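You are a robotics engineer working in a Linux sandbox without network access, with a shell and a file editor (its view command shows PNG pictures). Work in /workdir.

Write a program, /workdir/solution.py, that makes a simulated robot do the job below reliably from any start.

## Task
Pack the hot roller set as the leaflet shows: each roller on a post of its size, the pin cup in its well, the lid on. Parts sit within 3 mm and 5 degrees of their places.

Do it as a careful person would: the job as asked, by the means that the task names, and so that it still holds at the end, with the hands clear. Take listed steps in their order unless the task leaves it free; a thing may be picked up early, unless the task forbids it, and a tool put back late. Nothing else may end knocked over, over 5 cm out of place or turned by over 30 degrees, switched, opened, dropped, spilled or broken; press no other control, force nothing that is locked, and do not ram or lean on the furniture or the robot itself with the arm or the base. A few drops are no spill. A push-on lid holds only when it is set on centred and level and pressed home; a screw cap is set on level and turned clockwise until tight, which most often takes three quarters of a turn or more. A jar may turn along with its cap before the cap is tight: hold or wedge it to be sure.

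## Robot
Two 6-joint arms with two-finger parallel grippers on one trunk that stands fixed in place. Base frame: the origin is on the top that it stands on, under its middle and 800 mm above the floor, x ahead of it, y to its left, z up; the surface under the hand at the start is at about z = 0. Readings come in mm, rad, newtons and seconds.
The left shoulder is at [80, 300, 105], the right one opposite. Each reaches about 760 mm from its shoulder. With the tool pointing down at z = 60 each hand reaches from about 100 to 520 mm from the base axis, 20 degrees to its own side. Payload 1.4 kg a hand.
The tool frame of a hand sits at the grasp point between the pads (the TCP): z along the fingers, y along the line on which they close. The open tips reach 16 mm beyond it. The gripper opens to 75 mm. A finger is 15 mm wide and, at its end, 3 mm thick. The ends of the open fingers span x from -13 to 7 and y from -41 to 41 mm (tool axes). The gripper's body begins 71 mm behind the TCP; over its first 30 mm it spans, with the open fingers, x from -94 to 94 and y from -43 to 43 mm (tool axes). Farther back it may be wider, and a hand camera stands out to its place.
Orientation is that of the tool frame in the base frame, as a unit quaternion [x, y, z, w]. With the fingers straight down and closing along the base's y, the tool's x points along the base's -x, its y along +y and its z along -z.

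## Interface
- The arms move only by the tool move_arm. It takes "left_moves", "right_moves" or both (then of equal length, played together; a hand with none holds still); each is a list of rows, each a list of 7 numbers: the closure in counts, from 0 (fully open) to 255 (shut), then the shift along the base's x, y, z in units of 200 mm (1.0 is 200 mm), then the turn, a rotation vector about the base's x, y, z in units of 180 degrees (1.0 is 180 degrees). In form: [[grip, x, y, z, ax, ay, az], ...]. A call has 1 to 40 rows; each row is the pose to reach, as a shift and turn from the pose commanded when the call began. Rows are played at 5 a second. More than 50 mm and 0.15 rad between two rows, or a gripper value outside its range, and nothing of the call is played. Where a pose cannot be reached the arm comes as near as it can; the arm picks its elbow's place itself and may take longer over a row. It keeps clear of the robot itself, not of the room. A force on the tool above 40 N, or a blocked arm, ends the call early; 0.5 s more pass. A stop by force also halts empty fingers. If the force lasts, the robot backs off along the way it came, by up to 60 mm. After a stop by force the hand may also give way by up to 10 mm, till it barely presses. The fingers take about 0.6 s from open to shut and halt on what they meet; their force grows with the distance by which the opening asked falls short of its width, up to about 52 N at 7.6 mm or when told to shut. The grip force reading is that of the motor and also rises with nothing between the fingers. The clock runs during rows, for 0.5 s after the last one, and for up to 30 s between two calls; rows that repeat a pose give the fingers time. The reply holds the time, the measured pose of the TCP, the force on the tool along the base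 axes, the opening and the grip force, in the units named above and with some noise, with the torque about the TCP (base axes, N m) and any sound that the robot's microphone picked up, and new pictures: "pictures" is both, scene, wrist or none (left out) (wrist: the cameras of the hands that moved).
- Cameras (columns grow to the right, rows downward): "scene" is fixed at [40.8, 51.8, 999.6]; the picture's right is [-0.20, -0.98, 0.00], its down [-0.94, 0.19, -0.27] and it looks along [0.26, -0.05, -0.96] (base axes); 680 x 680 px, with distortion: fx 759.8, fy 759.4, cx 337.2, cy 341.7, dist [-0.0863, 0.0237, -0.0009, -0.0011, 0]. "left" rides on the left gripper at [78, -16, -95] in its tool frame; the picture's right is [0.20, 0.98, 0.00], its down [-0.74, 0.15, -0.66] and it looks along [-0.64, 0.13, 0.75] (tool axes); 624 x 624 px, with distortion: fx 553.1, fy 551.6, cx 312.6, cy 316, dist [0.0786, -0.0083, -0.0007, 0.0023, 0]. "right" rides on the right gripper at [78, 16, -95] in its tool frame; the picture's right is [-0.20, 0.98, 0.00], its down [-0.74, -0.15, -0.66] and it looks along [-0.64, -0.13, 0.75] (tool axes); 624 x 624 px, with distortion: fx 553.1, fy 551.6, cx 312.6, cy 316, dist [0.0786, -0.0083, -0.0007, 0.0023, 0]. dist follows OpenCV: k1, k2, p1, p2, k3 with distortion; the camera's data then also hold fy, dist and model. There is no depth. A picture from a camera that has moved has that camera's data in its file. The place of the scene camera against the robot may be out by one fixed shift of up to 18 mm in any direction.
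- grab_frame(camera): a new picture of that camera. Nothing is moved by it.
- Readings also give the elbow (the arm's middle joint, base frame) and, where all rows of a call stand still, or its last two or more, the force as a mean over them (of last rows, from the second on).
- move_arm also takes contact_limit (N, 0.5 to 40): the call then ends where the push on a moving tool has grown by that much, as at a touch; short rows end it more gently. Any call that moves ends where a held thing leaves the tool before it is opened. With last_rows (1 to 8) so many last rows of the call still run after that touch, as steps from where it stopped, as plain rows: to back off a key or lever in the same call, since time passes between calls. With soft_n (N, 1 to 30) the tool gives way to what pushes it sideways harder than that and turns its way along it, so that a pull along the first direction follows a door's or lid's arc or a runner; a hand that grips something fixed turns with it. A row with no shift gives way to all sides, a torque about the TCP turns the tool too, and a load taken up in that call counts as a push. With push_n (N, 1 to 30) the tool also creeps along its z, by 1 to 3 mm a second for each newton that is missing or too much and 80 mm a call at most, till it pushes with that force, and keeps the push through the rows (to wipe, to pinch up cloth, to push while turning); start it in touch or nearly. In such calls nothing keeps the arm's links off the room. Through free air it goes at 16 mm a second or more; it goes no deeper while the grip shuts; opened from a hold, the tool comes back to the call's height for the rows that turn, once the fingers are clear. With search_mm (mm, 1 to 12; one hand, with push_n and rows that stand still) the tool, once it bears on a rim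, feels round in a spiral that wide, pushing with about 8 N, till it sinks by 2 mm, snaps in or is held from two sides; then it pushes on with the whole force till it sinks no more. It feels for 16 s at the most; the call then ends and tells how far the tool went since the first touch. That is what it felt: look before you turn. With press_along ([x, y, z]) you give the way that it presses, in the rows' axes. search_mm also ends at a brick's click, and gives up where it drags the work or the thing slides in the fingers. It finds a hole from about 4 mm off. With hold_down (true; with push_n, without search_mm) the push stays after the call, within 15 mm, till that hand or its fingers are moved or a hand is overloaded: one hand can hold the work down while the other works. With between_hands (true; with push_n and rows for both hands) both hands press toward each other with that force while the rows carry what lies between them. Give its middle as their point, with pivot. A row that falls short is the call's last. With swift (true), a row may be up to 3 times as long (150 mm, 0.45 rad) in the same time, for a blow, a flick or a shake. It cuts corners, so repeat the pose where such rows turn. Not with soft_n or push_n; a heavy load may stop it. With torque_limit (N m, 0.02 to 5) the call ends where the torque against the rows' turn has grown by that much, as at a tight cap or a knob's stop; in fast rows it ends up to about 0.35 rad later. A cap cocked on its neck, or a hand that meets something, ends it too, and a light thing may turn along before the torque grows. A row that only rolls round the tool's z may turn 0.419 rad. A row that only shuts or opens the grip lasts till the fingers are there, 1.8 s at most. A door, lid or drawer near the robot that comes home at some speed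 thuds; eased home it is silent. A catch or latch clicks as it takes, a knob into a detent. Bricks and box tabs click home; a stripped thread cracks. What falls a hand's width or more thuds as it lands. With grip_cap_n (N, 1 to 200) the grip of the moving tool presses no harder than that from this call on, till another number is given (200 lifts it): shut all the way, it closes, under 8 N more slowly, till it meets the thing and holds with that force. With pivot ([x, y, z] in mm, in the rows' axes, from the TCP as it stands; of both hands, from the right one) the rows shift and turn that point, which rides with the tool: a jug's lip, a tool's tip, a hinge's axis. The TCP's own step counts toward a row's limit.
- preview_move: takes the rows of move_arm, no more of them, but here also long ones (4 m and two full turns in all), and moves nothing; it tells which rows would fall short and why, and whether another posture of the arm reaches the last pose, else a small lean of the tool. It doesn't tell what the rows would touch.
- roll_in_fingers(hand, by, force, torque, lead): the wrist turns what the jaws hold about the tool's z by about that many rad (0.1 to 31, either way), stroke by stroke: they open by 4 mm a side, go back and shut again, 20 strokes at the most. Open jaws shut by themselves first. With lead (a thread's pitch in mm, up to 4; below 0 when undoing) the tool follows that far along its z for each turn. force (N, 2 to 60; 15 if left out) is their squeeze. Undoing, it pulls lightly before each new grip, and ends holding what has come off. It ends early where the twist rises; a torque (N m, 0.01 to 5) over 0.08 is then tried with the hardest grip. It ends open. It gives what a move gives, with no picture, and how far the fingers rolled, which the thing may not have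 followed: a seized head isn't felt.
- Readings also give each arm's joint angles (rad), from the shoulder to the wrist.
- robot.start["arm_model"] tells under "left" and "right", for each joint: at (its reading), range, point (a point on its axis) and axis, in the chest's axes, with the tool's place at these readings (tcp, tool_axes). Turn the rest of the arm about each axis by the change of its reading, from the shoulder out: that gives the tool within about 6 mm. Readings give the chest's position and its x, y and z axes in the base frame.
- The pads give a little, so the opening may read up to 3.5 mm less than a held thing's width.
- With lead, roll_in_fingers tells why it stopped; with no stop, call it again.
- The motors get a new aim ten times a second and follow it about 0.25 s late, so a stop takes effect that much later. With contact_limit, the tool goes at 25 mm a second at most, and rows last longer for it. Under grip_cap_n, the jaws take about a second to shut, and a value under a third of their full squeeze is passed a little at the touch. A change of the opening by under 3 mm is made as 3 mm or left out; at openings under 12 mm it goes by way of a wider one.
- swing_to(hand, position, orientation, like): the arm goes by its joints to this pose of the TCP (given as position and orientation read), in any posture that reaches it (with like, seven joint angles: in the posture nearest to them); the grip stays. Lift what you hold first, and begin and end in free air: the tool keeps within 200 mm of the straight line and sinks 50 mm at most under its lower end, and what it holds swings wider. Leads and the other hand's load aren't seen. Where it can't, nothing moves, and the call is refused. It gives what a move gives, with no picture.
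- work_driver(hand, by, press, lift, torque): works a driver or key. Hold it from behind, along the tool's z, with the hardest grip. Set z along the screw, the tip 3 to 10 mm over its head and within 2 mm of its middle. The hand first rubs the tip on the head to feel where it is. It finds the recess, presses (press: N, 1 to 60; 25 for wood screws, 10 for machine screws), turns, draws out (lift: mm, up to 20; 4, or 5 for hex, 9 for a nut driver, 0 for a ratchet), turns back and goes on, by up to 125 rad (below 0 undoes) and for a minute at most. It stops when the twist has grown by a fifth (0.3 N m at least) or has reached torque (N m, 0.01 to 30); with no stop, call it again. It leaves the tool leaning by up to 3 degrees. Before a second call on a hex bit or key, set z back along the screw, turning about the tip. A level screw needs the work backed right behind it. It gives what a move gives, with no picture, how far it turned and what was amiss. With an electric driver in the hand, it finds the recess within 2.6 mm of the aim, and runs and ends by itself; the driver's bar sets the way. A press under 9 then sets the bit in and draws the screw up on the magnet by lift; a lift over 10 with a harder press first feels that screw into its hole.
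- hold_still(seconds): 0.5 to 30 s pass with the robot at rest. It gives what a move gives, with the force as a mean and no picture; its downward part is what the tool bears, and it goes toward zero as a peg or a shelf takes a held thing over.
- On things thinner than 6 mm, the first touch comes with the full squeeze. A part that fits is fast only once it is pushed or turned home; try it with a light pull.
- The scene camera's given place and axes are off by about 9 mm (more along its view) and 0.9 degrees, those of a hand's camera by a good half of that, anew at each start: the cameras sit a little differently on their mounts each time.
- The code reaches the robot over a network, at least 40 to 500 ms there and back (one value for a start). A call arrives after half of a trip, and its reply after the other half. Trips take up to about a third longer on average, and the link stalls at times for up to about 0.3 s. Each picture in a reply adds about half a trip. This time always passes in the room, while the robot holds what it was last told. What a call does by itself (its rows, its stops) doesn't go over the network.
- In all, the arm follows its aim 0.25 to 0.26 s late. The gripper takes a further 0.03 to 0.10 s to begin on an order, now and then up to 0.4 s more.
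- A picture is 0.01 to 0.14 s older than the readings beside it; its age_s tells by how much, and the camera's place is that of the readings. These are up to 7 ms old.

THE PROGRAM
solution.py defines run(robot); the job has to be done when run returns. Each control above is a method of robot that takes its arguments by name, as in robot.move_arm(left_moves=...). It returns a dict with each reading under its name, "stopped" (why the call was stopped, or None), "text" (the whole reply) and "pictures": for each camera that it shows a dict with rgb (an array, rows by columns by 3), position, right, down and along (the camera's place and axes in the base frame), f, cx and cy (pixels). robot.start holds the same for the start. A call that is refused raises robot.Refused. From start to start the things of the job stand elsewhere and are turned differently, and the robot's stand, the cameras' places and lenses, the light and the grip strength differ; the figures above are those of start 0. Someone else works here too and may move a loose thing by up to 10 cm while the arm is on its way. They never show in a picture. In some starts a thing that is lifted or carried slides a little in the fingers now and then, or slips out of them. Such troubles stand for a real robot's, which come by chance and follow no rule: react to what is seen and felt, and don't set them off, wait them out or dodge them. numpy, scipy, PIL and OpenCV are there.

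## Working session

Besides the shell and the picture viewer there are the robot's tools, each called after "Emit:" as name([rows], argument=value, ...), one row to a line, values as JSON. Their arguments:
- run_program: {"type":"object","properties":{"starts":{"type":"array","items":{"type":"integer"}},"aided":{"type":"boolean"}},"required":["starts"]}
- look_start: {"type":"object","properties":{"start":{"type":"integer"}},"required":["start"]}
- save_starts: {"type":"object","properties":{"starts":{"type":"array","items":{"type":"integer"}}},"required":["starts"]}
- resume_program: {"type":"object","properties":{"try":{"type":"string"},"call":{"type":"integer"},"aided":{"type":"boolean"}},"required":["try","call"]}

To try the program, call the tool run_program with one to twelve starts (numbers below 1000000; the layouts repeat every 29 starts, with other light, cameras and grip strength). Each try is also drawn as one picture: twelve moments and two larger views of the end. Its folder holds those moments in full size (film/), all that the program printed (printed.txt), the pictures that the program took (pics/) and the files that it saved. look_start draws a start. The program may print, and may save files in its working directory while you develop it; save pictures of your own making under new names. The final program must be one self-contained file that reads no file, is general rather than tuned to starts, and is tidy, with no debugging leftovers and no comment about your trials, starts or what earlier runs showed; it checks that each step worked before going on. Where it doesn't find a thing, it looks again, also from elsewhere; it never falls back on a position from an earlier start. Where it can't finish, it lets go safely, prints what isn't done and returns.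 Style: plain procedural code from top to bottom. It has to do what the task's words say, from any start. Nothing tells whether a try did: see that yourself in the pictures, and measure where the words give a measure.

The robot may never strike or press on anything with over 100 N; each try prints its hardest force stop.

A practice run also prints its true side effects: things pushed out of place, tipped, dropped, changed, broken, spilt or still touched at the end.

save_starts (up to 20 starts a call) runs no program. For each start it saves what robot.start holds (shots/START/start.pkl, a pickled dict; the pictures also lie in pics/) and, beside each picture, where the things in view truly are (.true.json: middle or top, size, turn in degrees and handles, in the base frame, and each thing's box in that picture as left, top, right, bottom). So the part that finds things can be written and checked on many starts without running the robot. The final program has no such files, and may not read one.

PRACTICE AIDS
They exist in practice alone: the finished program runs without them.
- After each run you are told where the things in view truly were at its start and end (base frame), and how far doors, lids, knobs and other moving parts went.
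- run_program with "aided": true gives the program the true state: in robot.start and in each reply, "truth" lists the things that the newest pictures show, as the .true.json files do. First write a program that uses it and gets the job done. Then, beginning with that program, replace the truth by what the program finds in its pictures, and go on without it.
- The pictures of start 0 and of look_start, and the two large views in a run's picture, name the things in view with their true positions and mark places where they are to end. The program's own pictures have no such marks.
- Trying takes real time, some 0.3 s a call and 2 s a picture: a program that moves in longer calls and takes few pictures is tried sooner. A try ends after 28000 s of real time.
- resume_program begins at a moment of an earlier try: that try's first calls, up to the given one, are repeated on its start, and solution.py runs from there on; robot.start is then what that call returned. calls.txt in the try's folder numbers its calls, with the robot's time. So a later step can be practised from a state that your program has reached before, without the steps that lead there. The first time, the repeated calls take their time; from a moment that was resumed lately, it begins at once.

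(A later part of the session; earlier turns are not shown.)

```bash
cd /workdir/dev && cat p2.py
```

```text
# ---------------------------------------------------------------------------- finding and following things

LEAST_SUPPORT = {"mat": 0.5, **dict.fromkeys(HANDS, 0.68)}


def is_true(name, match):
    """Whether a fit is good enough.  In the shade of the fingers, colours do not count."""
    if match is None or match.weakest < 0.38 or match.support < LEAST_SUPPORT.get(name, 0.55):
        return False
    return match.colour is None or name in HANDS or S.frames[name].parent in HANDS or match.colour > 0.25


def allow(name, shift, turn):
    """Allow that a thing has moved: any way in a hand, else over the table, or leaning across the mat's edge."""
    if S.frames[name].parent is not None:
        return loosen(name, shift, turn)
    T = where(name)
    on_edge = name not in ("case", "mat", "lid") and abs(beyond_mat(T[None, :3, 3])[0]) < 40
    height, lean = min(shift, 3) * (0.8 if on_edge else 0.12), min(turn, 6 * DEG) * (1 if on_edge else 0.05)
    mix = T[:3, :3].T ** 2
    return loosen(name, np.sqrt(mix @ np.square([shift, shift, height])), np.sqrt(mix @ np.square([lean, lean, turn])))


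def lay(name, T, shift, turn):
    set_frame(name, None, T, 0, 0)
    allow(name, shift, turn)


def follow(view, name, *allowances):
    """Correct the filter by one thing, allowing ever more (shift, turn) till it fits.

    Gives True where it was seen, False where it is not in its place, None where that is out of sight.
    """
    before, verdict = S.cov.copy(), None
    for shift, turn in allowances or [(0, 0)]:
        allow(name, shift, turn * DEG)
        match = fit(view, name)
        if is_true(name, match):
            correct(view.camera, name, match)
            return True
        verdict = verdict if match is None else False
        S.cov = before.copy()
    return verdict


def see_fingers(view, hand):
    """Learn how a hand's camera sits on its mount, from the fingers in its picture."""
    arm = S.arms[hand]
    arm.fingers_seen = arm.fingers_seen or bool(follow(view, hand))


def look(camera, skip=None):
    """Take a picture and set its camera by the things at rest.  Notes what it shows of each."""
    view = new_view(camera, S.robot.grab_frame(camera=camera)["pictures"][camera])
    if camera in HANDS and not held_by(camera):
        see_fingers(view, camera)
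    view.shows = {name: follow(view, name) for name in THINGS
                  if name != skip and name in S.frames and S.frames[name].parent not in HANDS}
    return view


def beyond_mat(points):
    """How far points lie outside the mat's edge; below zero on the mat."""
    if "mat" not in S.frames:
        return np.full(len(points), -100.0)
    return (np.abs(carry(inverse(where("mat")), points)[:, :2]) - MAT_HALF).max(1)


def floor_height(points):
    return MAT_HEIGHT * (beyond_mat(points) < 0)


def stances(kind):
    """The ways a thing can rest, each with a step round the vertical and a colour found at some height."""
    if kind in SIZES:
        radius, colour = FLANGE_RADIUS[kind], ROLLER_COLOUR[kind]
        lying = pose((-ROLLER_HEIGHT / 2, 0, radius), (0, 90 * DEG, 0))
        return [(np.eye(4), [0], colour, ROLLER_HEIGHT), (lying, range(0, 360, 15), colour, radius)]
    if kind == "cup":
        return [(np.eye(4), range(0, 180, 10), PURPLE, CUP_HEIGHT - 5)]
    if kind == "lid":
        return [(np.eye(4), range(0, 180, 8), SALMON, HANDLE_TOP)]
    return [(np.eye(4), range(0, 180, 8), WHITE, PLATE_TOP)]


def guesses(view, kind):
    """Poses on the table at which the picture has a thing's colours, the best first."""
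    step = {"case": 9, "lid": 4}.get(kind, 3)
    x, y = np.meshgrid(np.arange(-90, 480, step), np.arange(-600, 600, step))
    spots = np.c_[x.ravel(), y.ravel(), 0 * x.ravel()].astype(float)
    spots[:, 2] = floor_height(spots)
    from_room = inverse(where(view.camera))
    blur = 0.4 * step * view.focal[0] / np.linalg.norm(from_room[:3, 3] + from_room[:3, :3] @ (250, 0, 0))
    maps = cv2.GaussianBlur(view.colours, (0, 0), blur)
    found = []
    for stance, yaws, colour, height in stances(kind):
        chosen = spots[sample(maps, project(view, carry(from_room, spots + (0, 0, height))), colour) > 0.25]
        if not len(chosen):
            continue
        poses = np.array([pose(chosen, (0, 0, yaw * DEG)) @ stance for yaw in yaws])
        scores = np.array([colour_match(view, from_room @ batch, skin(kind), maps) for batch in poses])
        best, scores = scores.argmax(0), scores.max(0)
        for _ in range(6):
            n = scores.argmax()
            if scores[n] < 0.4:
                break
            found.append((scores[n], poses[best[n], n]))
            scores[np.linalg.norm(chosen - chosen[n], axis=1) < 5 * step] = 0
    return [T for _, T in sorted(found, key=lambda item: -item[0])]


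def is_taken(name, T):
    """Whether a thing at T would stand in another one."""
    points = carry(T, BULK[kind_of(name)])
    return any(gaps(points, placed(OBSTACLES[kind_of(other)], where(other))).min() < -3.5
               for other in THINGS if other in S.frames and other not in (name, "mat")
               and S.frames[other].parent != name)


def find(view, names):
    """Search a picture for things whose place is not known, and take the best fits that do not clash."""
    trials = []
    for kind in dict.fromkeys(kind_of(name) for name in names):
        name = next(name for name in names if kind_of(name) == kind)
        doubt = (8, 6 * DEG) if kind == "case" else (3, 7 * DEG)
        for T in guesses(view, kind):
            for turned in (T, T @ about("z", np.pi))[:1 + (kind == "case")]:
                lay(name, turned, *doubt)
                match = fit(view, name)
                if match and match.support > 0.6 and (match.colour or 0) > 0.5:
                    trials.append((match.support + 0.5 * match.colour, kind, turned, match))
                del S.frames[name]
    for _, kind, T, match in sorted(trials, key=lambda trial: -trial[0]):
        name = next((name for name in names if kind_of(name) == kind and name not in S.frames), None)
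        if name and not is_taken(name, where(view.camera) @ match.pose):
            lay(name, T, 60, 30 * DEG)
            correct(view.camera, name, match)


def missing():
    return [name for name in THINGS if name not in S.frames and name != "mat"]


def take_stock(view):
    """Check all loose things against a picture, and search it for those that are not in their places."""
    if "case" not in S.frames:
        find(view, ["case"])
    if "case" in S.frames and "mat" not in S.frames:
        lay("mat", where("case"), 3, 0.5 * DEG)
        if not follow(view, "mat", (5, 1), (20, 3), (50, 6)):
            del S.frames["mat"]
    for name in THINGS[2:]:
        if name in S.frames and S.frames[name].parent is None and follow(view, name, (1, 1), (5, 5)) is False:
            del S.frames[name]
    if "case" in S.frames:
        find(view, missing())


# ---------------------------------------------------------------------------- room to move

def bulk(kind):
    """Points on a thing's outside."""
    if kind in SIZES:
        return np.vstack([ring(0, 0, z, FLANGE_RADIUS[kind], 8) for z in (0, 20, 41, 62)]
                         + [ring(0, 0, z, 0, 1) for z in (0, 31, 62)])[:, :3]
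    half, top = {"cup": (CUP_HALF, CUP_HEIGHT), "lid": (LID_HALF, LID_HEIGHT), "case": ((85, 125), 36)}[kind]
    edges = box_edges((0, 0, top / 2), (*half, top / 2), top / 4)
    return np.vstack(edges)[:, :3]


def hand_points(width):
    """Points on the outside of a hand, in the tool frame."""
    corners = finger_corners(width)
    corners[:, 0, :, 2] = 15
    fingers = [corners[:, n] + share * (corners[:, n + 1] - corners[:, n])
               for n, count in ((0, 3), (1, 4)) for share in np.arange(count + n) / count]
    fingers = np.reshape(fingers, (-1, 4, 3))
    fingers = np.concatenate([fingers, (fingers[:, :2] + fingers[:, 2:]) / 2], 1).reshape(-1, 3)
    return np.vstack([fingers, HAND_BODY])


def gaps(points, planes):
    """How far each point is at least from all the solids; below zero inside one."""
    flat = np.c_[points.reshape(-1, 3), np.ones(points.size // 3)].T.astype(np.float32)
    nearest = np.min([(solid.astype(np.float32) @ flat).max(0) for solid in planes], 0)
    return nearest.reshape(points.shape[:-1])


def obstacles(*without):
    """The solids in the room: table, camera pole, the leaflet behind the mat, and the things at rest."""
    parts = [[block((2000, 2000), -100, 0), column(52, 0, 30, *POLE), column(32, 0, 900, *POLE)]]
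    if "mat" in S.frames:
        behind = where("mat") if where("mat")[0, 0] > 0 else where("mat") @ about("z", np.pi)
        parts.append(placed([block((100, 260), -40, 290)], behind @ pose((162, 0, 0), (0, 0.3, 0)) @ pose((100, 0, 0))))
    parts += [placed(OBSTACLES[kind_of(name)], where(name)) for name in THINGS
              if name in S.frames and name not in without and S.frames[name].parent not in HANDS]
    return np.concatenate(parts)


def held_by(hand):
    return next((name for name in THINGS if name in S.frames and S.frames[name].parent == hand), None)


def moving_points(hand):
    """Points on a hand and on what it holds, in the tool frame."""
    points, name = hand_points(max(S.arms[hand].width, S.arms[hand].opening)), held_by(hand)
    return np.vstack([points, carry(S.frames[name].pose, BULK[kind_of(name)])]) if name else points


POLE = (-25, 0)
GRIP_WIDTH = {"cup": 2 * CUP_HALF[1], "lid": 2 * HANDLE_HALF[1], **{size: 2 * FLANGE_RADIUS[size] for size in SIZES}}
BULK = {kind: bulk(kind) for kind in (*SIZES, "cup", "lid", "case")}
OBSTACLES = {**SOLIDS, **{size: [column(FLANGE_RADIUS[size], 0, ROLLER_HEIGHT)] for size in SIZES}}
OBSTACLES["case"] = [block((85, 125), 0, 36), *SOLIDS["case"][1:3],
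                     *(column(POST_RADIUS[size], 40, POST_TOP, x, y) for size, x in POST_X.items() for y in POST_Y)]
OBSTACLES["mat"] = [block(MAT_HALF, -MAT_HEIGHT, 0)]
HAND_SPHERES = np.array([(93, 0, -113, 54), (-20, 0, -83, 113), (0, 45, 0, 52), (0, -45, 0, 52)], float)
HAND_BODY = np.vstack([*box_edges((-44, 0, -82), (45, 60, 15), 25), *box_edges((78, 0, -95), (18, 34, 18), 25),
                       ring(-44, 0, -150, 45, 8), ring(-85, 0, -170, 40, 8)])[:, :3]


# ---------------------------------------------------------------------------- moving

def joints_now(hand):
    return true_joints(S.arms[hand], S.arms[hand].q)


def joints_for(hand, T):
    return backward(S.arms[hand], inverse(where(hand + " base")) @ T @ inverse(S.frames[hand].pose))


def tools_at(hand, path):
    return where(hand + " base") @ forward(S.arms[hand], np.array(path))[0] @ S.frames[hand].pose


def from_link(points, a, b):
    """Distances of points from the stretch between a and b."""
    along = np.clip(((points - a) * (b - a)).sum(-1) / ((b - a) ** 2).sum(-1), 0, 1)
    return np.linalg.norm(points - a - along[..., None] * (b - a), axis=-1)


def leeway(hand, q):
    """How far an arm is from its joints' stops, from full stretch and from meeting itself; -1 out of reach."""
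    arm = S.arms[hand]
    low = np.maximum(arm.limits[:, 0] + np.maximum(arm.offsets, 0), [-9, -9, 0.5, -9, -9, -9])
    high = arm.limits[:, 1] + np.minimum(arm.offsets, 0)
    tool, _, points = forward(arm, np.nan_to_num(q - arm.offsets))
    centres, shoulder, elbow = carry(tool, HAND_SPHERES[:, :3]), points[1, ..., None, :], points[2, ..., None, :]
    room = np.minimum(from_link(centres, shoulder, elbow), from_link(centres, shoulder, shoulder * (1, 1, 0)))
    margins = np.concatenate([q - low, high - q, (room - HAND_SPHERES[:, 3]) / 130], -1)
    return np.nan_to_num(margins.min(-1), nan=-1)


def tool_pose(position, heading, pitch):
    """The tool with its fingers down, their tips swung forward by pitch, facing along heading."""
    return pose(position) @ about("z", heading) @ about("y", np.pi - pitch)


def heading_to(hand, point):
    return np.arctan2(*(np.asarray(point)[:2] - S.arms[hand].base[:2])[::-1])


def raised(T, height):
    return pose((0, 0, height)) @ T


def play(hand, path, pressing=False, **options):
    """Run through joint angles, one a row.

    A joint that is to move is aimed past its goal by its dead band.  All others, and at the end
    all joints unless pressing, are aimed at the middle of the band, where friction holds them still.
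    """
    arm = S.arms[hand]
    last, way, aims = joints_now(hand), np.zeros(6), []
    shift = arm.q - last + arm.sag
    for q in path:
        moving = np.abs(q - last) > 0.03 * DEG
        way, last = np.where(moving, np.sign(q - last), way), np.where(moving, q, last)
        lash = np.where(way != 0, way * BACKLASH - arm.lash, 0)
        aims.append(last + shift + lash + way * DEAD_BAND)
    centred = aims[-1] - way * DEAD_BAND
    aims += [aims[-1], aims[-1] if pressing else centred]
    first, before = forward(arm, arm.aim)[0], arm.q
    tools = forward(arm, np.array(aims))[0]
    rows = np.c_[np.full(len(aims), 255 * (1 - arm.opening / FULL_OPENING)), (tools[:, :3, 3] - first[:3, 3]) / 200,
                 Rotation.from_matrix(tools[:, :3, :3] @ first[:3, :3].T).as_rotvec() / np.pi]
    reply = S.robot.move_arm(**{hand + "_moves": rows.tolist()}, **options)
    trouble = reply["stopped"] or ("out of reach" if "out of reach" in reply["text"] else None)
    arm.aim, arm.parked = None if trouble else aims[-1], False
    take_readings(reply)
    if trouble:
        raise Setback(trouble)
    if not pressing:
        driven = (way != 0) & (np.abs(arm.q - before) > 0.15 * DEG)
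        arm.sag = arm.sag + 0.25 * driven * (centred - arm.sag - arm.q)
    name = held_by(hand)
    if name and arm.width < GRIP_WIDTH[kind_of(name)] - 7:
        raise Setback(f"the {name} has left the fingers")


def between(hand, a, b, step):
    """Joint angles from a, left out, to b, so that the tool goes about `step` a row at most."""
    A, B = (forward(S.arms[hand], q)[0] for q in (a, b))
    way = max(np.linalg.norm(B[:3, 3] - A[:3, 3]), np.abs(b - a)[0] * np.hypot(*A[:2, 3]),
              np.abs(b - a)[0] * np.hypot(*B[:2, 3]), 330 * np.linalg.norm(to_twist(inverse(A) @ B)[3:]))
    return list(np.linspace(a, b, int(way / step) + 2)[1:])


def straight(hand, goal, step):
    """Joint angles along the straight line to a tool pose."""
    start = where(hand)
    twist = to_twist(inverse(start) @ goal)
    count = int(max(np.linalg.norm(twist[:3]), 200 * np.linalg.norm(twist[3:])) / step) + 1
    return joints_for(hand, start @ from_twist(np.linspace(0 * twist, twist, count + 1)[1:]))


def glide(hand, goal, step=8, **options):
    path = straight(hand, goal, step)
    if leeway(hand, path).min() < 0:
        raise Setback("out of reach")
    play(hand, path, **options)


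def settle(hand, goal, tolerance, point=None, levers=(30, 30, 30)):
    """Close in on a tool pose in free air, each time by those few joints that promise the least error.

    The error is taken at a point of the room, most of all across; turns count by their levers.
    """
    point = goal[:3, 3] if point is None else point
    weights = np.r_[1, 1, 0.3, levers]
    for _ in range(8):
        q = joints_now(hand)
        tools = tools_at(hand, q + np.vstack([np.zeros(6), 1e-3 * np.eye(6)]))
        errors = weights * np.array([to_twist(pose(-point) @ T @ inverse(goal) @ pose(point)) for T in tools])
        error, slopes = errors[0], (errors[1:] - errors[0]).T / 1e-3
        if np.linalg.norm(error) < tolerance:
            return
        options = []
        for chosen in (np.arange(1, 64)[:, None] >> np.arange(6)) & 1:
            step = -np.linalg.lstsq(slopes * chosen, error, rcond=1e-6)[0]
            left = np.linalg.norm(error + slopes @ step)
            options.append((left > 0.7 * tolerance, left ** 2 + np.sum((slopes * chosen * SCATTER) ** 2), step))
        play(hand, between(hand, q, q + min(options, key=lambda option: option[:2])[2], 8))


def climb(hand, q, points, height):
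    """Joint angles that take the points up to a height: straight up, then by the shoulder alone."""
    path = []
    T = tools_at(hand, [q])[0]
    while (lacking := height - carry(T, points)[:, 2].min()) > 1 and len(path) < 16:
        up = joints_for(hand, raised(T, min(lacking, 18)))
        q = up if leeway(hand, up) > 0.06 else q - (0, min(lacking, 18) / 450, 0, 0, 0, 0)
        T = tools_at(hand, [q])[0]
        path.append(q)
    return path


def safe_height():
    """A height above everything on the table."""
    tops = [where(name)[2, 3] + (HANDLE_TOP if name == "lid" else ROLLER_HEIGHT)
            for name in THINGS if name in S.frames and S.frames[name].parent not in HANDS]
    return max([MAT_HEIGHT + HANDLE_TOP, *tops]) + 16


def route(hand, goal):
    """Joint angles to a tool pose: directly where that is free, else up, over all things and down."""
    start, end = joints_now(hand), joints_for(hand, goal)
    points, solids_about, height = moving_points(hand), obstacles(), safe_height()

    def room(path):
        return gaps(carry(tools_at(hand, path), points), solids_about).min()

    direct = between(hand, start, end, 8)
    if room(direct) > min(20, max(room([start, end]) - 1, 3)) and leeway(hand, np.array(direct)).min() > 0:
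        return between(hand, start, end, 25)
    up, down = ([q, *climb(hand, q, points, height)] for q in (start, end))
    crossings = []
    for corner in (None, np.r_[up[-1][0], down[-1][1:]], np.r_[down[-1][0], up[-1][1:]]):
        stops = [up[-1], down[-1]] if corner is None else [up[-1], corner, down[-1]]
        way = [q for a, b in zip(stops, stops[1:]) for q in between(hand, a, b, 28)]
        crossings.append([[q, *climb(hand, q, points, height - 3)][-1] for q in way])
    return [*up[1:], *max(crossings, key=lambda way: min(room(way), 12)), *down[-2::-1]]


def travel(hand, goal):
    if leeway(hand, joints_for(hand, goal)) < 0:
        raise Setback("out of reach")
    path, rest = [joints_now(hand)], route(hand, goal)
    for q in rest:
        path += between(hand, path[-1], q, 33)
    for first in range(1, len(path), 30):
        play(hand, path[first:first + 30])


def grip(hand, opening, force=None):
    S.arms[hand].opening = min(opening, FULL_OPENING)
    options = {"grip_cap_n": force} if force else {}
    play(hand, [joints_now(hand)] * (5 if force else 1), **options)


def park(hand):
    """Fold an arm away to its own side."""
    arm = S.arms[hand]
    if not arm.parked:
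        heading = np.sign(arm.base[1]) * 55 * DEG
        position = arm.base + (230 * np.cos(heading), 230 * np.sin(heading), 195)
        travel(hand, tool_pose(position, heading, 15 * DEG))
        arm.parked = True


def other(hand):
    return HANDS[hand == "left"]


def viewpoint(hand, target, turn=0.0):
    """A tool pose from which the hand's camera sees a point, or None."""
    heading = heading_to(hand, target) + turn
    points, solids_about = moving_points(hand), obstacles()
    for pitch in np.array([10, 0, 20, -10, 30, -20, 40]) * DEG:
        for height in (190, 160):
            eye = carry(tool_pose((0, 0, height), heading, pitch), S.frames[hand + " camera"].pose[None, :3, 3])[0]
            back = (eye[2] - target[2]) * np.tan(pitch + 26 * DEG) * np.array([np.cos(heading), np.sin(heading)])
            T = tool_pose((*(target[:2] - back - eye[:2]), height), heading, pitch)
            if leeway(hand, joints_for(hand, T)) > 0.14 and gaps(carry(T, points), solids_about).min() > 25:
                return T
    return None


def calibrate(hand):
    """Learn an arm's errors by looking at the case from three postures that differ much."""
    arm, case = S.arms[hand], where("case")
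    views = [viewpoint(hand, carry(case, np.array([[0, y, PLATE_TOP]]))[0], turn * DEG)
             for y in (0, 80, -80) for turn in (0, 35, -35)]
    views, visited, seen = [T for T in views if T is not None], [], 0
    while views and seen < 3:
        apart = [min((np.linalg.norm(joints_for(hand, T) - q) for q in visited), default=0) for T in views]
        travel(hand, views.pop(int(np.argmax(apart))))
        visited.append(joints_now(hand))
        seen += bool(look(hand).shows["case"])
    if not (seen and arm.fingers_seen):
        raise Setback(f"the {hand} hand's camera does not find the case and the fingers")
    arm.calibrated = True
```

```bash
cd /workdir/dev && cat p3.py hook.py mk.sh x1.py x2.py
```

```text
# ---------------------------------------------------------------------------- planning

ENTRY = {"cup": WELL_TOP - PLATE_TOP, "lid": PLATE_TOP - LID_SEAT, **dict.fromkeys(SIZES, POST_TOP - PLATE_TOP)}
SQUEEZE = {"cup": 18, "lid": 45, **dict.fromkeys(SIZES, 28)}
HOVER = {"cup": 36, "lid": 45, **dict.fromkeys(SIZES, 66)}
LEVERS = {"cup": (20, 20, 30), "lid": (45, 45, 110), **dict.fromkeys(SIZES, (22, 22, 5))}
APPROACH = 40


def seats(kind):
    """The free places in the case for a kind of thing, in the case's frame."""
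    places = [(POST_X[kind], y, PLATE_TOP) for y in POST_Y] if kind in SIZES else [
        (0, WELL_Y, PLATE_TOP) if kind == "cup" else (0, 0, LID_SEAT)]
    return [pose(place, (0, 0, 90 * DEG * (kind == "lid"))) for place in places if place not in S.packed.values()]


def symmetries(kind):
    return about("z", np.arange(0, 360, 10 if kind in SIZES else 180) * DEG)


def holds(kind):
    """Tool poses in a thing's frame by which it can be held, from all pitches."""
    if kind not in SIZES:
        return tool_pose((0, 0, 33 if kind == "cup" else 100.5), 0, np.arange(-35, 36, 5) * DEG)
    pitch = np.arange(-175, 181, 5) * DEG
    height = 31 + 19 * np.clip(np.cos(pitch) / 0.8, -1, 1)
    short = (20 - FLANGE_RADIUS[kind]) * ramp(np.abs(np.sin(pitch)), 0.6, 0.75)
    return tool_pose(np.outer(height, (0, 0, 1)), 0, pitch) @ pose(np.outer(-short, (0, 0, 1)))


def strain(hand, tools, name, gap, rise):
    """How awkward it is to bring a hand down to each tool pose from `rise` above; inf where it cannot be done."""
    cost = np.full(tools.shape[:-2], np.inf)
    fair = (tools[..., 2, 2] < -0.3) & (np.abs(tools[..., 2, 1]) < 0.25)
    q = joints_for(hand, tools[fair])
    margin = np.minimum(leeway(hand, q), leeway(hand, joints_for(hand, raised(tools[fair], rise))))
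    fair[fair] = margin > 0.06
    q, margin, tools = q[margin > 0.06], margin[margin > 0.06], tools[fair]
    if len(tools):
        points = carry(tools, hand_points(GRIP_WIDTH[kind_of(name)] + 2 * gap))
        tips = np.arange(points.shape[1]) < points.shape[1] - len(HAND_BODY)
        room = (gaps(points, obstacles(name)) - np.where(tips, 0, 4)).min(1)
        cost[fair] = ((np.arccos(-tools[:, 2, 2].clip(-1, 1)) / (25 * DEG)) ** 2 + (tools[:, 2, 1] / 0.08) ** 2
                      + ((q[:, 4] - UPRIGHT[4]) / (30 * DEG)) ** 2 + (q[:, 5] / (90 * DEG)) ** 2
                      + (np.maximum(0.22 - margin, 0) / 0.1) ** 2
                      + np.where(room > 1, (np.maximum(8 - room, 0) / 3) ** 2, np.inf)
                      + sum(10 * (np.abs(q - tried).max(1) < 0.2) for tried in S.arms[hand].barred))
    return cost


def access(name, places, gap, rise):
    """The strain for each hand, place, hold and symmetry."""
    kind = kind_of(name)
    tools = np.array(places)[:, None, None] @ symmetries(kind) @ holds(kind)[:, None]
    return np.array([strain(hand, tools, name, gap, rise) for hand in HANDS])


def free_places(name):
    """Open places on the table at which a thing can be set down to take it anew."""
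    kind = kind_of(name)
    x, y = np.meshgrid(np.arange(80, 400, 20), np.arange(-300, 301, 20))
    spots = np.c_[x.ravel(), y.ravel(), 0 * x.ravel()].astype(float)
    spots[:, 2] = floor_height(spots)
    half = {"lid": LID_HALF[0] + 25, "cup": 38}.get(kind, 22)
    room = np.min([gaps(spots + (0, 0, z), obstacles(name, "mat")[1:]) for z in (15, 35)], 0) - half
    merit = np.minimum(room, 45) - np.abs(spots[:, 1]) / 10 - np.abs(spots[:, 0] - 160) / 20
    merit[(room < 12) | (np.abs(beyond_mat(spots)) < half)] = -np.inf
    places = []
    while len(places) < (8 if kind in SIZES else 36) and merit.max() > -np.inf:
        best = spots[merit.argmax()]
        places += [pose(best, (0, 0, yaw * DEG)) for yaw in range(0, 180, 180 if kind in SIZES else 30)]
        merit[np.linalg.norm(spots - best, axis=1) < 70] = -np.inf
    return places


def plan(name):
    """The hand, hold and finger gap with which to take a thing, and where to set it down if no seat can be reached."""
    kind = kind_of(name)
    finish = access(name, [where("case") @ seat for seat in seats(kind)], 3.5, HOVER[kind]).min((1, 3))
    best = None
    for gap, penalty in ((9, 0), (4, 4)):
        taking = access(name, [where(name)], gap, APPROACH)[:, 0] + penalty
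        taking += 0.4 * np.array([S.arms[hand].parked for hand in HANDS])[:, None, None]
        onward, places = finish[:, None], [None]
        if (taking.min(2) + finish).min() > 14:
            spare = free_places(name)
            if spare:
                spots = access(name, spare, 9, APPROACH).min(3)
                later = (spots + finish[:, None]).min((0, 2))
                onward, places = np.concatenate([onward, spots + later[:, None] + 8], 1), [None, *spare]
        total = taking[:, None] + onward[..., None]
        hand, place, hold, turn = np.unravel_index(total.argmin(), total.shape)
        if total.min() < (best.cost if best else np.inf):
            best = SimpleNamespace(name=name, cost=total.min(), hand=HANDS[hand], gap=gap, stop_at=places[place],
                                   hold=symmetries(kind)[turn] @ holds(kind)[hold])
        if best and best.cost < 4:
            break
    if best is None:
        raise Setback(f"neither hand can get at the {name}")
    return best


# ---------------------------------------------------------------------------- taking and placing

def take(job):
    """Take a thing as planned and lift it.  Nothing is touched where it turns out to have been moved."""
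    name, hand, kind = job.name, job.hand, kind_of(job.name)
    S.arms[hand].opening = min(GRIP_WIDTH[kind] + 2 * job.gap, FULL_OPENING)
    planned = where(name) @ job.hold
    travel(hand, raised(planned, APPROACH))
    view = look(hand, skip=name)
    if not follow(view, name, (1.5, 1.5), (7, 6)):
        del S.frames[name]
        return find(view, [name])
    goal = where(name) @ job.hold
    if np.linalg.norm((goal - planned)[:3, 3]) > 12:
        return None
    S.arms[hand].barred.append(joints_for(hand, goal))
    settle(hand, raised(goal, APPROACH - 5), job.gap / 3.5)
    glide(hand, goal)
    if (where(hand) - goal)[2, 3] > 6:
        raise Setback(f"the fingers do not get down beside the {name}")
    settle(hand, goal, 1.5)
    grip(hand, 0, SQUEEZE[kind])
    if not -6 < S.arms[hand].width - GRIP_WIDTH[kind] < 4:
        raise Setback(f"the fingers closed to {S.arms[hand].width:.0f} mm on the {name}")
    S.arms[hand].barred.pop()
    in_hand = inverse(where(hand)) @ where(name)
    off_centre = (in_hand @ job.hold)[1, 3]
    set_frame(name, hand, pose((0, -off_centre, 0)) @ in_hand, 1.5, 1.5 * DEG)
    return glide(hand, raised(where(hand), 25))


def choose(name, places, rise):
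    """Of some places for a held thing, the easiest one's number and the turn to give the thing there."""
    frame, kind = S.frames[name], kind_of(name)
    cost = strain(frame.parent, np.array(places)[:, None] @ symmetries(kind) @ inverse(frame.pose), name, 3.5, rise)
    place, turn = np.unravel_index(cost.argmin(), cost.shape)
    return (place, symmetries(kind)[turn]) if np.isfinite(cost.min()) else (None, None)


def tool_for(name, T, height=0.0):
    """The tool pose that brings a held thing to so much above the pose T."""
    return raised(T, height) @ inverse(S.frames[name].pose)


def height_over(name, T):
    return (inverse(T) @ where(name))[2, 3]


def look_in_hand(name):
    view = look(S.frames[name].parent)
    if not follow(view, name, (1, 1), (4, 5), (9, 14)):
        raise Setback(f"the {name} is not seen in the fingers")
    return view


def withdraw(hand):
    path = climb(hand, joints_now(hand), np.zeros((1, 3)), where(hand)[2, 3] + APPROACH)
    play(hand, [q for a, b in zip([joints_now(hand), *path], path) for q in between(hand, a, b, 9)])


def let_go(name, parent):
    """Open the fingers a little, and leave the thing on its new parent."""
    hand, T = S.frames[name].parent, where(name)
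    set_frame(name, parent, inverse(where(parent)) @ T, 1.0, 1 * DEG)
    grip(hand, GRIP_WIDTH[kind_of(name)] + 7)
    withdraw(hand)


def set_down(name, places):
    """Stand a held thing on the table."""
    hand = S.frames[name].parent
    place, turn = choose(name, places, 25) if places else (None, None)
    if place is None:
        raise Setback(f"no place to set the {name} down")
    T = places[place] @ turn
    travel(hand, tool_for(name, T, 25))
    look_in_hand(name)
    glide(hand, tool_for(name, T, 6))
    glide(hand, tool_for(name, T, -1.5), 3, pressing=True)
    let_go(name, None)
    lay(name, T, 3, 3 * DEG)


def dip(name, home, depth):
    """Lower a held thing towards its home, through the first millimetres by the shoulder alone."""
    hand, entry = S.frames[name].parent, ENTRY[kind_of(name)]
    q, height, shoulder = joints_now(hand), height_over(name, home), 0.01 * np.eye(6)[1]
    sink = height - (inverse(home) @ tools_at(hand, q + shoulder) @ S.frames[name].pose)[2, 3]
    path = np.linspace(q, q + shoulder * (height - entry + 3) / sink, 4)[1:]
    deep = joints_for(hand, tool_for(name, home, entry - depth))
    play(hand, [*path, *between(hand, path[-1], deep, 3)], pressing=True)


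def seat(name):
    """Bring a held thing home in the case.  Gives False where it cannot get there as it is held."""
    hand, kind = S.frames[name].parent, kind_of(name)
    free, entry = seats(kind), ENTRY[kind]
    place, turn = choose(name, [where("case") @ T for T in free], HOVER[kind])
    if place is None:
        return False

    def home():
        return where("case") @ free[place] @ turn

    if kind == "lid":
        q = joints_for(hand, tool_for(name, home(), HOVER[kind]))
        travel(hand, tools_at(hand, [q, *climb(hand, q, moving_points(hand), safe_height())][-1]))
        look_in_hand(name)
    travel(hand, tool_for(name, home(), HOVER[kind]))
    look_in_hand(name)
    for _ in range(4):
        glide(hand, tool_for(name, home(), entry + 5))
        look_in_hand(name)
        settle(hand, tool_for(name, home(), entry + 3), 0.8, raised(home(), entry)[:3, 3], LEVERS[kind])
        dip(name, home(), 10)
        if height_over(name, home()) < entry - 5:
            break
    else:
        raise Setback(f"the {name} does not go in")
    glide(hand, tool_for(name, home(), -2), 6, pressing=True)
    let_go(name, "case")
    view = look(hand, skip=name)
    seen = follow(view, name, (1, 1), (4, 3))
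    miss = to_twist(inverse(home()) @ where(name))
    if not seen or np.linalg.norm(miss[:3]) > 3 or np.linalg.norm(miss[3:5]) > 4 * DEG:
        raise Setback(f"the {name} does not sit right")
    S.packed[name] = tuple(free[place][:3, 3])
    return True


def survey():
    for hand in HANDS:
        park(hand)
    take_stock(new_view("scene", S.robot.grab_frame(camera="scene")["pictures"]["scene"]))


def pack(kind):
    """Pack one thing of a kind."""
    for _ in range(6):
        loose = [name for name in THINGS if kind_of(name) == kind and name not in S.packed]
        if any(name not in S.frames for name in loose):
            survey()
        job = max((plan(name) for name in loose if name in S.frames), key=lambda job: job.cost)
        park(other(job.hand))
        if not S.arms[job.hand].calibrated:
            calibrate(job.hand)
            continue
        take(job)
        if held_by(job.hand):
            if job.stop_at is not None:
                set_down(job.name, [job.stop_at])
            elif seat(job.name):
                return
            else:
                set_down(job.name, free_places(job.name))


def run(robot):
    begin(robot)
    for hand in HANDS:
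        see_fingers(new_view(hand, robot.start["pictures"][hand]), hand)
    take_stock(new_view("scene", robot.start["pictures"]["scene"]))
    survey()
    for name in THINGS[2:]:
        pack(kind_of(name))
    survey()


# ---- development hook
import pickle as _pk, time as _tm, traceback as _tb
_LOG, _TR = [], []
np.set_printoptions(precision=1, suppress=True, linewidth=200)
def _t(*a): _TR.append(f"[{len(_LOG)}] " + ' '.join(str(x) for x in a))
def _tw(T): v = to_twist(T); return np.r_[v[:3], np.degrees(v[3:])]
def _strip(r):
    d = {k: v for k, v in r.items() if k != 'pictures'}
    d['pictures'] = {c: {k: v for k, v in p.items() if k != 'rgb'} for c, p in (r.get('pictures') or {}).items()}
    return d
class _Rob:
    def __init__(s, r): s.r = r; s.start = r.start; s.Refused = r.Refused
    def __getattr__(s, k):
        def f(**a):
            r = getattr(s.r, k)(**a); _LOG.append((k, a, _strip(r)))
            if r.get('stopped'): _t('STOPPED', r['stopped'])
            for l in r['text'].split('\n'):
                if k != 'preview_move' and not l.startswith(('time_s', 'left_', 'right_', 'chest', 'taken')) and 'joints allow' not in l: _t('TEXT', l[:200])
            return r
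        return f
def _wrap(name, show):
    f = globals()[name]
    def g(*a, **k):
        try: r = f(*a, **k)
        except Setback as e:
            if not getattr(e, 'told', 0): _t('SETBACK in', name, e); e.told = 1
            raise
        show(r, *a, **k); return r
    globals()[name] = g
_FIT = []
_wrap('fit', lambda r, v, n: _FIT.append((n, r)))
def _m(n, m): return f"{n[0]}{n[-1]}:{m.count}/{m.support:.2f}/{m.weakest:.2f}/{-1 if m.colour is None else m.colour:.1f}".replace('0.', '.')
def _sh_look(v, cam, skip=None):
    _t('look', cam, 'ok', ' '.join(n[0] + n[-1] for n, s in v.shows.items() if s), 'BAD', ' '.join(_m(n, m) for n, m in _FIT[-len(v.shows):] if m and not is_true(n, m)))
_wrap('look', _sh_look)
def _sh_follow(r, v, n, *al):
    if al and v.camera != 'scene camera' or al and not r: _t('follow', n, r, _m(*_FIT[-1]) if _FIT[-1][1] else None, S.frames[n].parent, _tw(S.frames[n].pose) if S.frames[n].parent not in HANDS else _inhand(n))
def _inhand(n):
    T = S.frames[n].pose; z = T[:3, 2]
    return np.r_[T[:3, 3], np.degrees([np.arctan2(z[0], -z[2]), np.arcsin(z[1])]), np.degrees(np.arcsin(T[1, 0])) * (kind_of(n) not in SIZES)]
_wrap('follow', _sh_follow)
def _last(h):
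    r = next(r for k, a, r in reversed(_LOG) if h + '_force' in r); return f"F{np.array(r[h + '_force'])} w{r[h + '_gripper_width']} t{r['time_s']}"
def _err(h, g): T = where(h); return np.r_[T[:3, 3] - g[:3, 3], np.degrees(to_twist(inverse(g) @ T)[3:])]
_wrap('glide', lambda r, h, g, *a, **k: _t('  glide', 'PRESS' if k.get('pressing') else '', g[:3, 3], 'err', _err(h, g), _last(h)))
_wrap('travel', lambda r, h, g, *a, **k: _t('travel', h, g[:3, 3], 'err', _err(h, g), _last(h)))
def _sh_settle(r, h, g, tol, point=None, *a):
    p = g[:3, 3] if point is None else point
    _t('  settle', 'err', _tw(pose(-p) @ where(h) @ inverse(g) @ pose(p)), 'sag', np.degrees(S.arms[h].sag), _last(h))
_wrap('settle', _sh_settle)
_wrap('dip', lambda r, n, home, d: _t('  DIP', _tw(inverse(home) @ where(n)), _last(S.frames[n].parent)))
_wrap('grip', lambda r, h, *a, **k: _t('grip', a, _last(h)))
_wrap('plan', lambda j, n: _t('plan', n, where(n)[:3, 3], j.hand, f'cost {j.cost:.1f} gap {j.gap} pitch {np.degrees(np.arccos(-j.hold[2, 2])):.0f}', None if j.stop_at is None else _tw(j.stop_at)))
_wrap('take_stock', lambda r, v: _t('stock', v.camera, 'missing', missing(), 'mat' in S.frames))
for _n in ('take', 'seat', 'set_down'): _wrap(_n, lambda r, *a, _n=_n: _t('==', _n, getattr(a[0], 'name', a[0]), r, [held_by(h) for h in HANDS]))
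_run = run
def run(robot):
    t = _tm.process_time()
    try: _run(_Rob(robot))
    except Exception: _t(_tb.format_exc()); print(_tb.format_exc()[-90:])
    finally:
        _t('packed', len(S.packed), 'cpu', round(_tm.process_time() - t), {n: _tw(where(n)).round(1).tolist() for n in ('case', 'cup', 'lid') if n in S.frames})
        print('calls', len(_LOG), 'pics', sum(k == 'grab_frame' for k, a, r in _LOG), 'packed', len(S.packed), 'setbacks', sum('SETBACK' in x for x in _TR))
        open('trace.txt', 'w').write('\n'.join(_TR) + '\n'); _pk.dump((_strip(robot.start), _LOG), open('log.pkl', 'wb'))
#!/bin/bash
cd /workdir/dev; cat p1.py p2.py p3.py $1 hook.py > ../solution.py; python3 -c "import ast;ast.parse(open('../solution.py').read())"

def run(robot):
    import re, pickle
    begin(robot)
    take_stock(new_view("scene", robot.start["pictures"]["scene"]))
    # self-clearance map
    arm = S.arms["left"]; out = []
    park("right")
    first = forward(arm, arm.aim)[0]
    def preview(Ts):
        rows = np.c_[np.zeros(len(Ts)), (Ts[:, :3, 3] - first[:3, 3]) / 200, Rotation.from_matrix(Ts[:, :3, :3] @ first[:3, :3].T).as_rotvec() / np.pi]
        r = robot.preview_move(left_moves=rows.tolist()); out.append((Ts, r['text']))
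    def line_in(heading, z, pitch, roll):
        rs = np.arange(330, 50, -8.0)
        preview(np.array([tool_pose((r * np.cos(heading), r * np.sin(heading), z), heading, pitch) @ about('z', roll) for r in rs]))
    if robot.start['left_position'][2] < 1e9:
        for pitch in (-40, -20, -10, 0, 10, 20, 30, 45, 60):
            for z in (20, 55, 100, 150, 210):
                for roll in (0, 50, -100):
                    line_in(0, z, pitch * DEG, roll * DEG)
        for heading in (-45, -80, -100, -115):
            for z in (20, 55, 150):
                for pitch in (0, 20):
                    line_in(heading * DEG, z, pitch * DEG, 0)
    pickle.dump(out, open('preview.pkl', 'wb'))
    # settle trials
    rng = np.random.default_rng(1)
    for n in range(16):
        p = np.array([rng.uniform(260, 350), rng.uniform(-130, 100), 210])
        T = tool_pose(p, heading_to('left', p), 18 * DEG)
        travel('left', raised(T, 12))
        n0 = len(_LOG); settle('left', T, 0.7, p - (0, 0, 50), tries=10)
        e = where('left') @ inverse(T); _t('SETTLED', len(_LOG) - n0, _tw(pose(-(p - (0, 0, 50))) @ e @ pose(p - (0, 0, 50))), np.degrees(arm.sag) * 10)
        q = joints_now('left'); play('left', [q + (0, 0.5 * DEG * k, 0, 0, 0, 0) for k in (1, 2, 3)], pressing=True)
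        _t('DIP', np.degrees(joints_now('left') - q) * 10)
    # the left hand as the right one's camera sees it
    travel('left', tool_pose((300, 20, 190), -50 * DEG, 15 * DEG))
    for p, h, pt in (((250, -190, 170), 75, 55), ((190, -160, 230), 55, 40)):
        T = tool_pose(p, h * DEG, pt * DEG)
        if leeway('right', joints_for('right', T)) > 0.05:
            travel('right', T); look('right')
    look('scene')

_look_in_hand = look_in_hand
def look_in_hand(name):
    if name == 'lid': look('scene')
    return _look_in_hand(name)
def run(robot):
    begin(robot)
    for hand in HANDS:
        see_fingers(new_view(hand, robot.start["pictures"][hand]), hand)
    take_stock(new_view("scene", robot.start["pictures"]["scene"]))
    survey()
    pack('cup'); pack('lid')
    survey()
    travel('left', tool_pose((300, 60, 190), -40 * DEG, 15 * DEG))
    for p, h, pt in (((250, -190, 210), 75, 55), ((190, -160, 230), 55, 40)):
        T = tool_pose(p, h * DEG, pt * DEG)
        if leeway('right', joints_for('right', T)) > 0.05:
            travel('right', T); look('right')
```

```bash
cd /workdir/dev && sed -n 345,362p p1.py; ls ../runs; cat rp.py u1.py sh.py t7.py; ls ../runs/010_start0 ../runs/010_start0/film
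```

```text
                      line((-5.0, s * (w - 0.7), 13.1), (-42.6, s * (w + 1.0), -30.0), 24)]
    return np.vstack(edges)


def patch(points, normal, colour):
    """Surface samples: point, outward normal and colour."""
    points = np.vstack(points)[:, :3]
    return np.c_[points, np.broadcast_to(normal, points.shape), np.full(len(points), colour)]


def walls(half, heights, spacing, colour):
    return [patch([rim(0, z, half, spacing)[n] for z in heights], normal, colour)
            for n, normal in enumerate(((1, 0, 0), (-1, 0, 0), (0, 1, 0), (0, -1, 0)))]


def skin(kind):
    """Samples of the colours on and around a thing."""
    up = (0, 0, 1)
003_start0
004_start26
004_start36
004_start38
005_start0
005_start2
006_start0
007_start0
007_start2
008_start0
009_start0
009_start2
009_start4
010_start0
010_start10
010_start27
010_start4
"""usage: exec after setting RUN, STOP (call count); replays a try with the solution it ran (or SRC)"""
import pickle, glob, os, sys, numpy as np
from PIL import Image
class Done(BaseException): pass
def replay(run,stop=10**9,src=None,patch=None):
    d=glob.glob(f'/workdir/runs/{run}*')[0]; start,LOG=pickle.load(open(d+'/log.pkl','rb'))
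    g={'__name__':'sol'}; exec(open(src or d+'/solution.py').read(),g); exec(open('/workdir/dev/tu.py').read(),g)
    if patch: patch(g)
    files=sorted(glob.glob(d+'/pics/*.png')); q={c:[f for f in files if f.endswith(c+'.png')] for c in('left','right','scene')}
    def fill(r):
        r=dict(r); r['pictures']={c:dict(p,rgb=np.array(Image.open(q[c].pop(0)).convert('RGB'))) for c,p in r['pictures'].items()}
        for c,p in r['pictures'].items(): g['LAST']=(c,p)
        return r
    class R:
        Refused=RuntimeError; n=0
        def __getattr__(s,k):
            def f(**a):
                if s.n>=min(stop,len(LOG)): raise Done()
                kk,aa,r=LOG[s.n]
                if kk=='grab_frame' and k!=kk: return fill(next(x[2] for x in LOG[s.n::-1] if x[0]!='grab_frame'))
                while k=='grab_frame' and kk!=k:
                    g['take_readings'](r); s.n+=1
                    if s.n>=min(stop,len(LOG)): raise Done()
                    kk,aa,r=LOG[s.n]
                s.n+=1
                if k=='grab_frame' and aa!=a: print('diverged at',s.n,aa,a); raise Done()
                return fill(r)
            return f
    r=R(); r.start=fill(start)
    try: g['_run'](g['_Rob'](r))
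    except (Done,g['Setback']): pass
    g['RUNLOG']=LOG; g['DIR']=d
    return g
from rp import *
ims=[];lab=[]
src='/workdir/solution.py' if sys.argv[1]=='-n' else None
for a in sys.argv[1+bool(src):]:
    run,n=a.split(':'); g=replay(run,int(n),src); cam,p=g['LAST']; view=g['new_view'](cam,p)
    ims.append(g['overlay'](view,p['rgb'])); lab.append(a)
    if cam!='scene': print(a,'fingers',g['fmt'](g['fit'](view,cam)),[g['fmt'](m) for n,m in g['_FIT'][:2]],g['tw'](g['S'].frames[cam+' camera'].pose)[:3])
g['sheet'](ims,2 if len(ims)<5 else 3,size=780 if len(ims)<5 else 560,labels=lab)
import sys,glob,numpy as np
from PIL import Image, ImageDraw
fs=[f for a in sys.argv[3:] for f in sorted(glob.glob('/workdir/runs/'+a))]; cols,size=int(sys.argv[1]),int(sys.argv[2])
out=Image.new('RGB',(cols*size,-(-len(fs)//cols)*size)); d=ImageDraw.Draw(out)
for i,f in enumerate(fs):
    out.paste(Image.open(f).convert('RGB').resize((size,size),Image.LANCZOS),(i%cols*size,i//cols*size)); d.text((i%cols*size+3,i//cols*size+3),f.split('/')[3]+' '+f.split('/')[-1],fill='red')
out.save('/tmp/a.png'); print(len(fs))
exec(open('p1.py').read()); exec(open('p2.py').read()); exec(open('p3.py').read()); exec(open('tu.py').read())
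import sys
for i in map(int,sys.argv[1:]):
    s=pickle.load(open(f'../shots/{i}/start.pkl','rb')); tr=json.load(open(glob.glob(f"../shots/{i}/pics/*scene.true.json")[0]))['things']
    begin(SimpleNamespace(start=s)); TT=truth_poses(tr); TT['lid']=TT['case']@pose((0,-265,0))
    for n,T in TT.items(): lay(n,T,1,.01)
    out=[]; t=time.time()
    for k in [kind_of(n) for n in THINGS[2:]]:
        loose=[n for n in S.frames if kind_of(n)==k and n not in S.packed]
        if not loose: continue
        try: j=max((plan(n) for n in loose),key=lambda j:j.cost)
        except Setback as e: out.append(str(e)); continue
        o=f"{k[0]}{j.hand[0].upper()}{np.degrees(np.arcsin((inverse(j.hold))[0,2]*-1)):.0f}/{j.cost:.1f}"
        if j.stop_at is not None:
            lay(j.name,j.stop_at,1,.01); o+=f"via{tw(j.stop_at)[[0,1,5]].round().tolist()}"; j=plan(j.name); o+=f"{j.hand[0].upper()}{j.cost:.1f}"
        for h in HANDS: S.arms[h].parked=h!=j.hand
        set_frame(j.name,j.hand,inverse(j.hold),1,.01); fr=seats(k); p,turn=choose(j.name,[where('case')@T for T in fr],HOVER[k])
        set_frame(j.name,'case',fr[p],1,.01); S.packed[j.name]=tuple(fr[p][:3,3]); out.append(o)
    print(i,int(TT['case'][1,3]),f'{time.time()-t:.0f}s',' '.join(out))
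../runs/010_start0:
calls.txt
film
film.png
log.pkl
pics
printed.txt
solution.py
trace.txt

../runs/010_start0/film:
00_0s.png
01_15s.png
02_31s.png
03_43s.png
04_59s.png
05_71s.png
06_82s.png
07_85s.png
08_96s.png
09_109s.png
10_118s.png
11_131s.png
```

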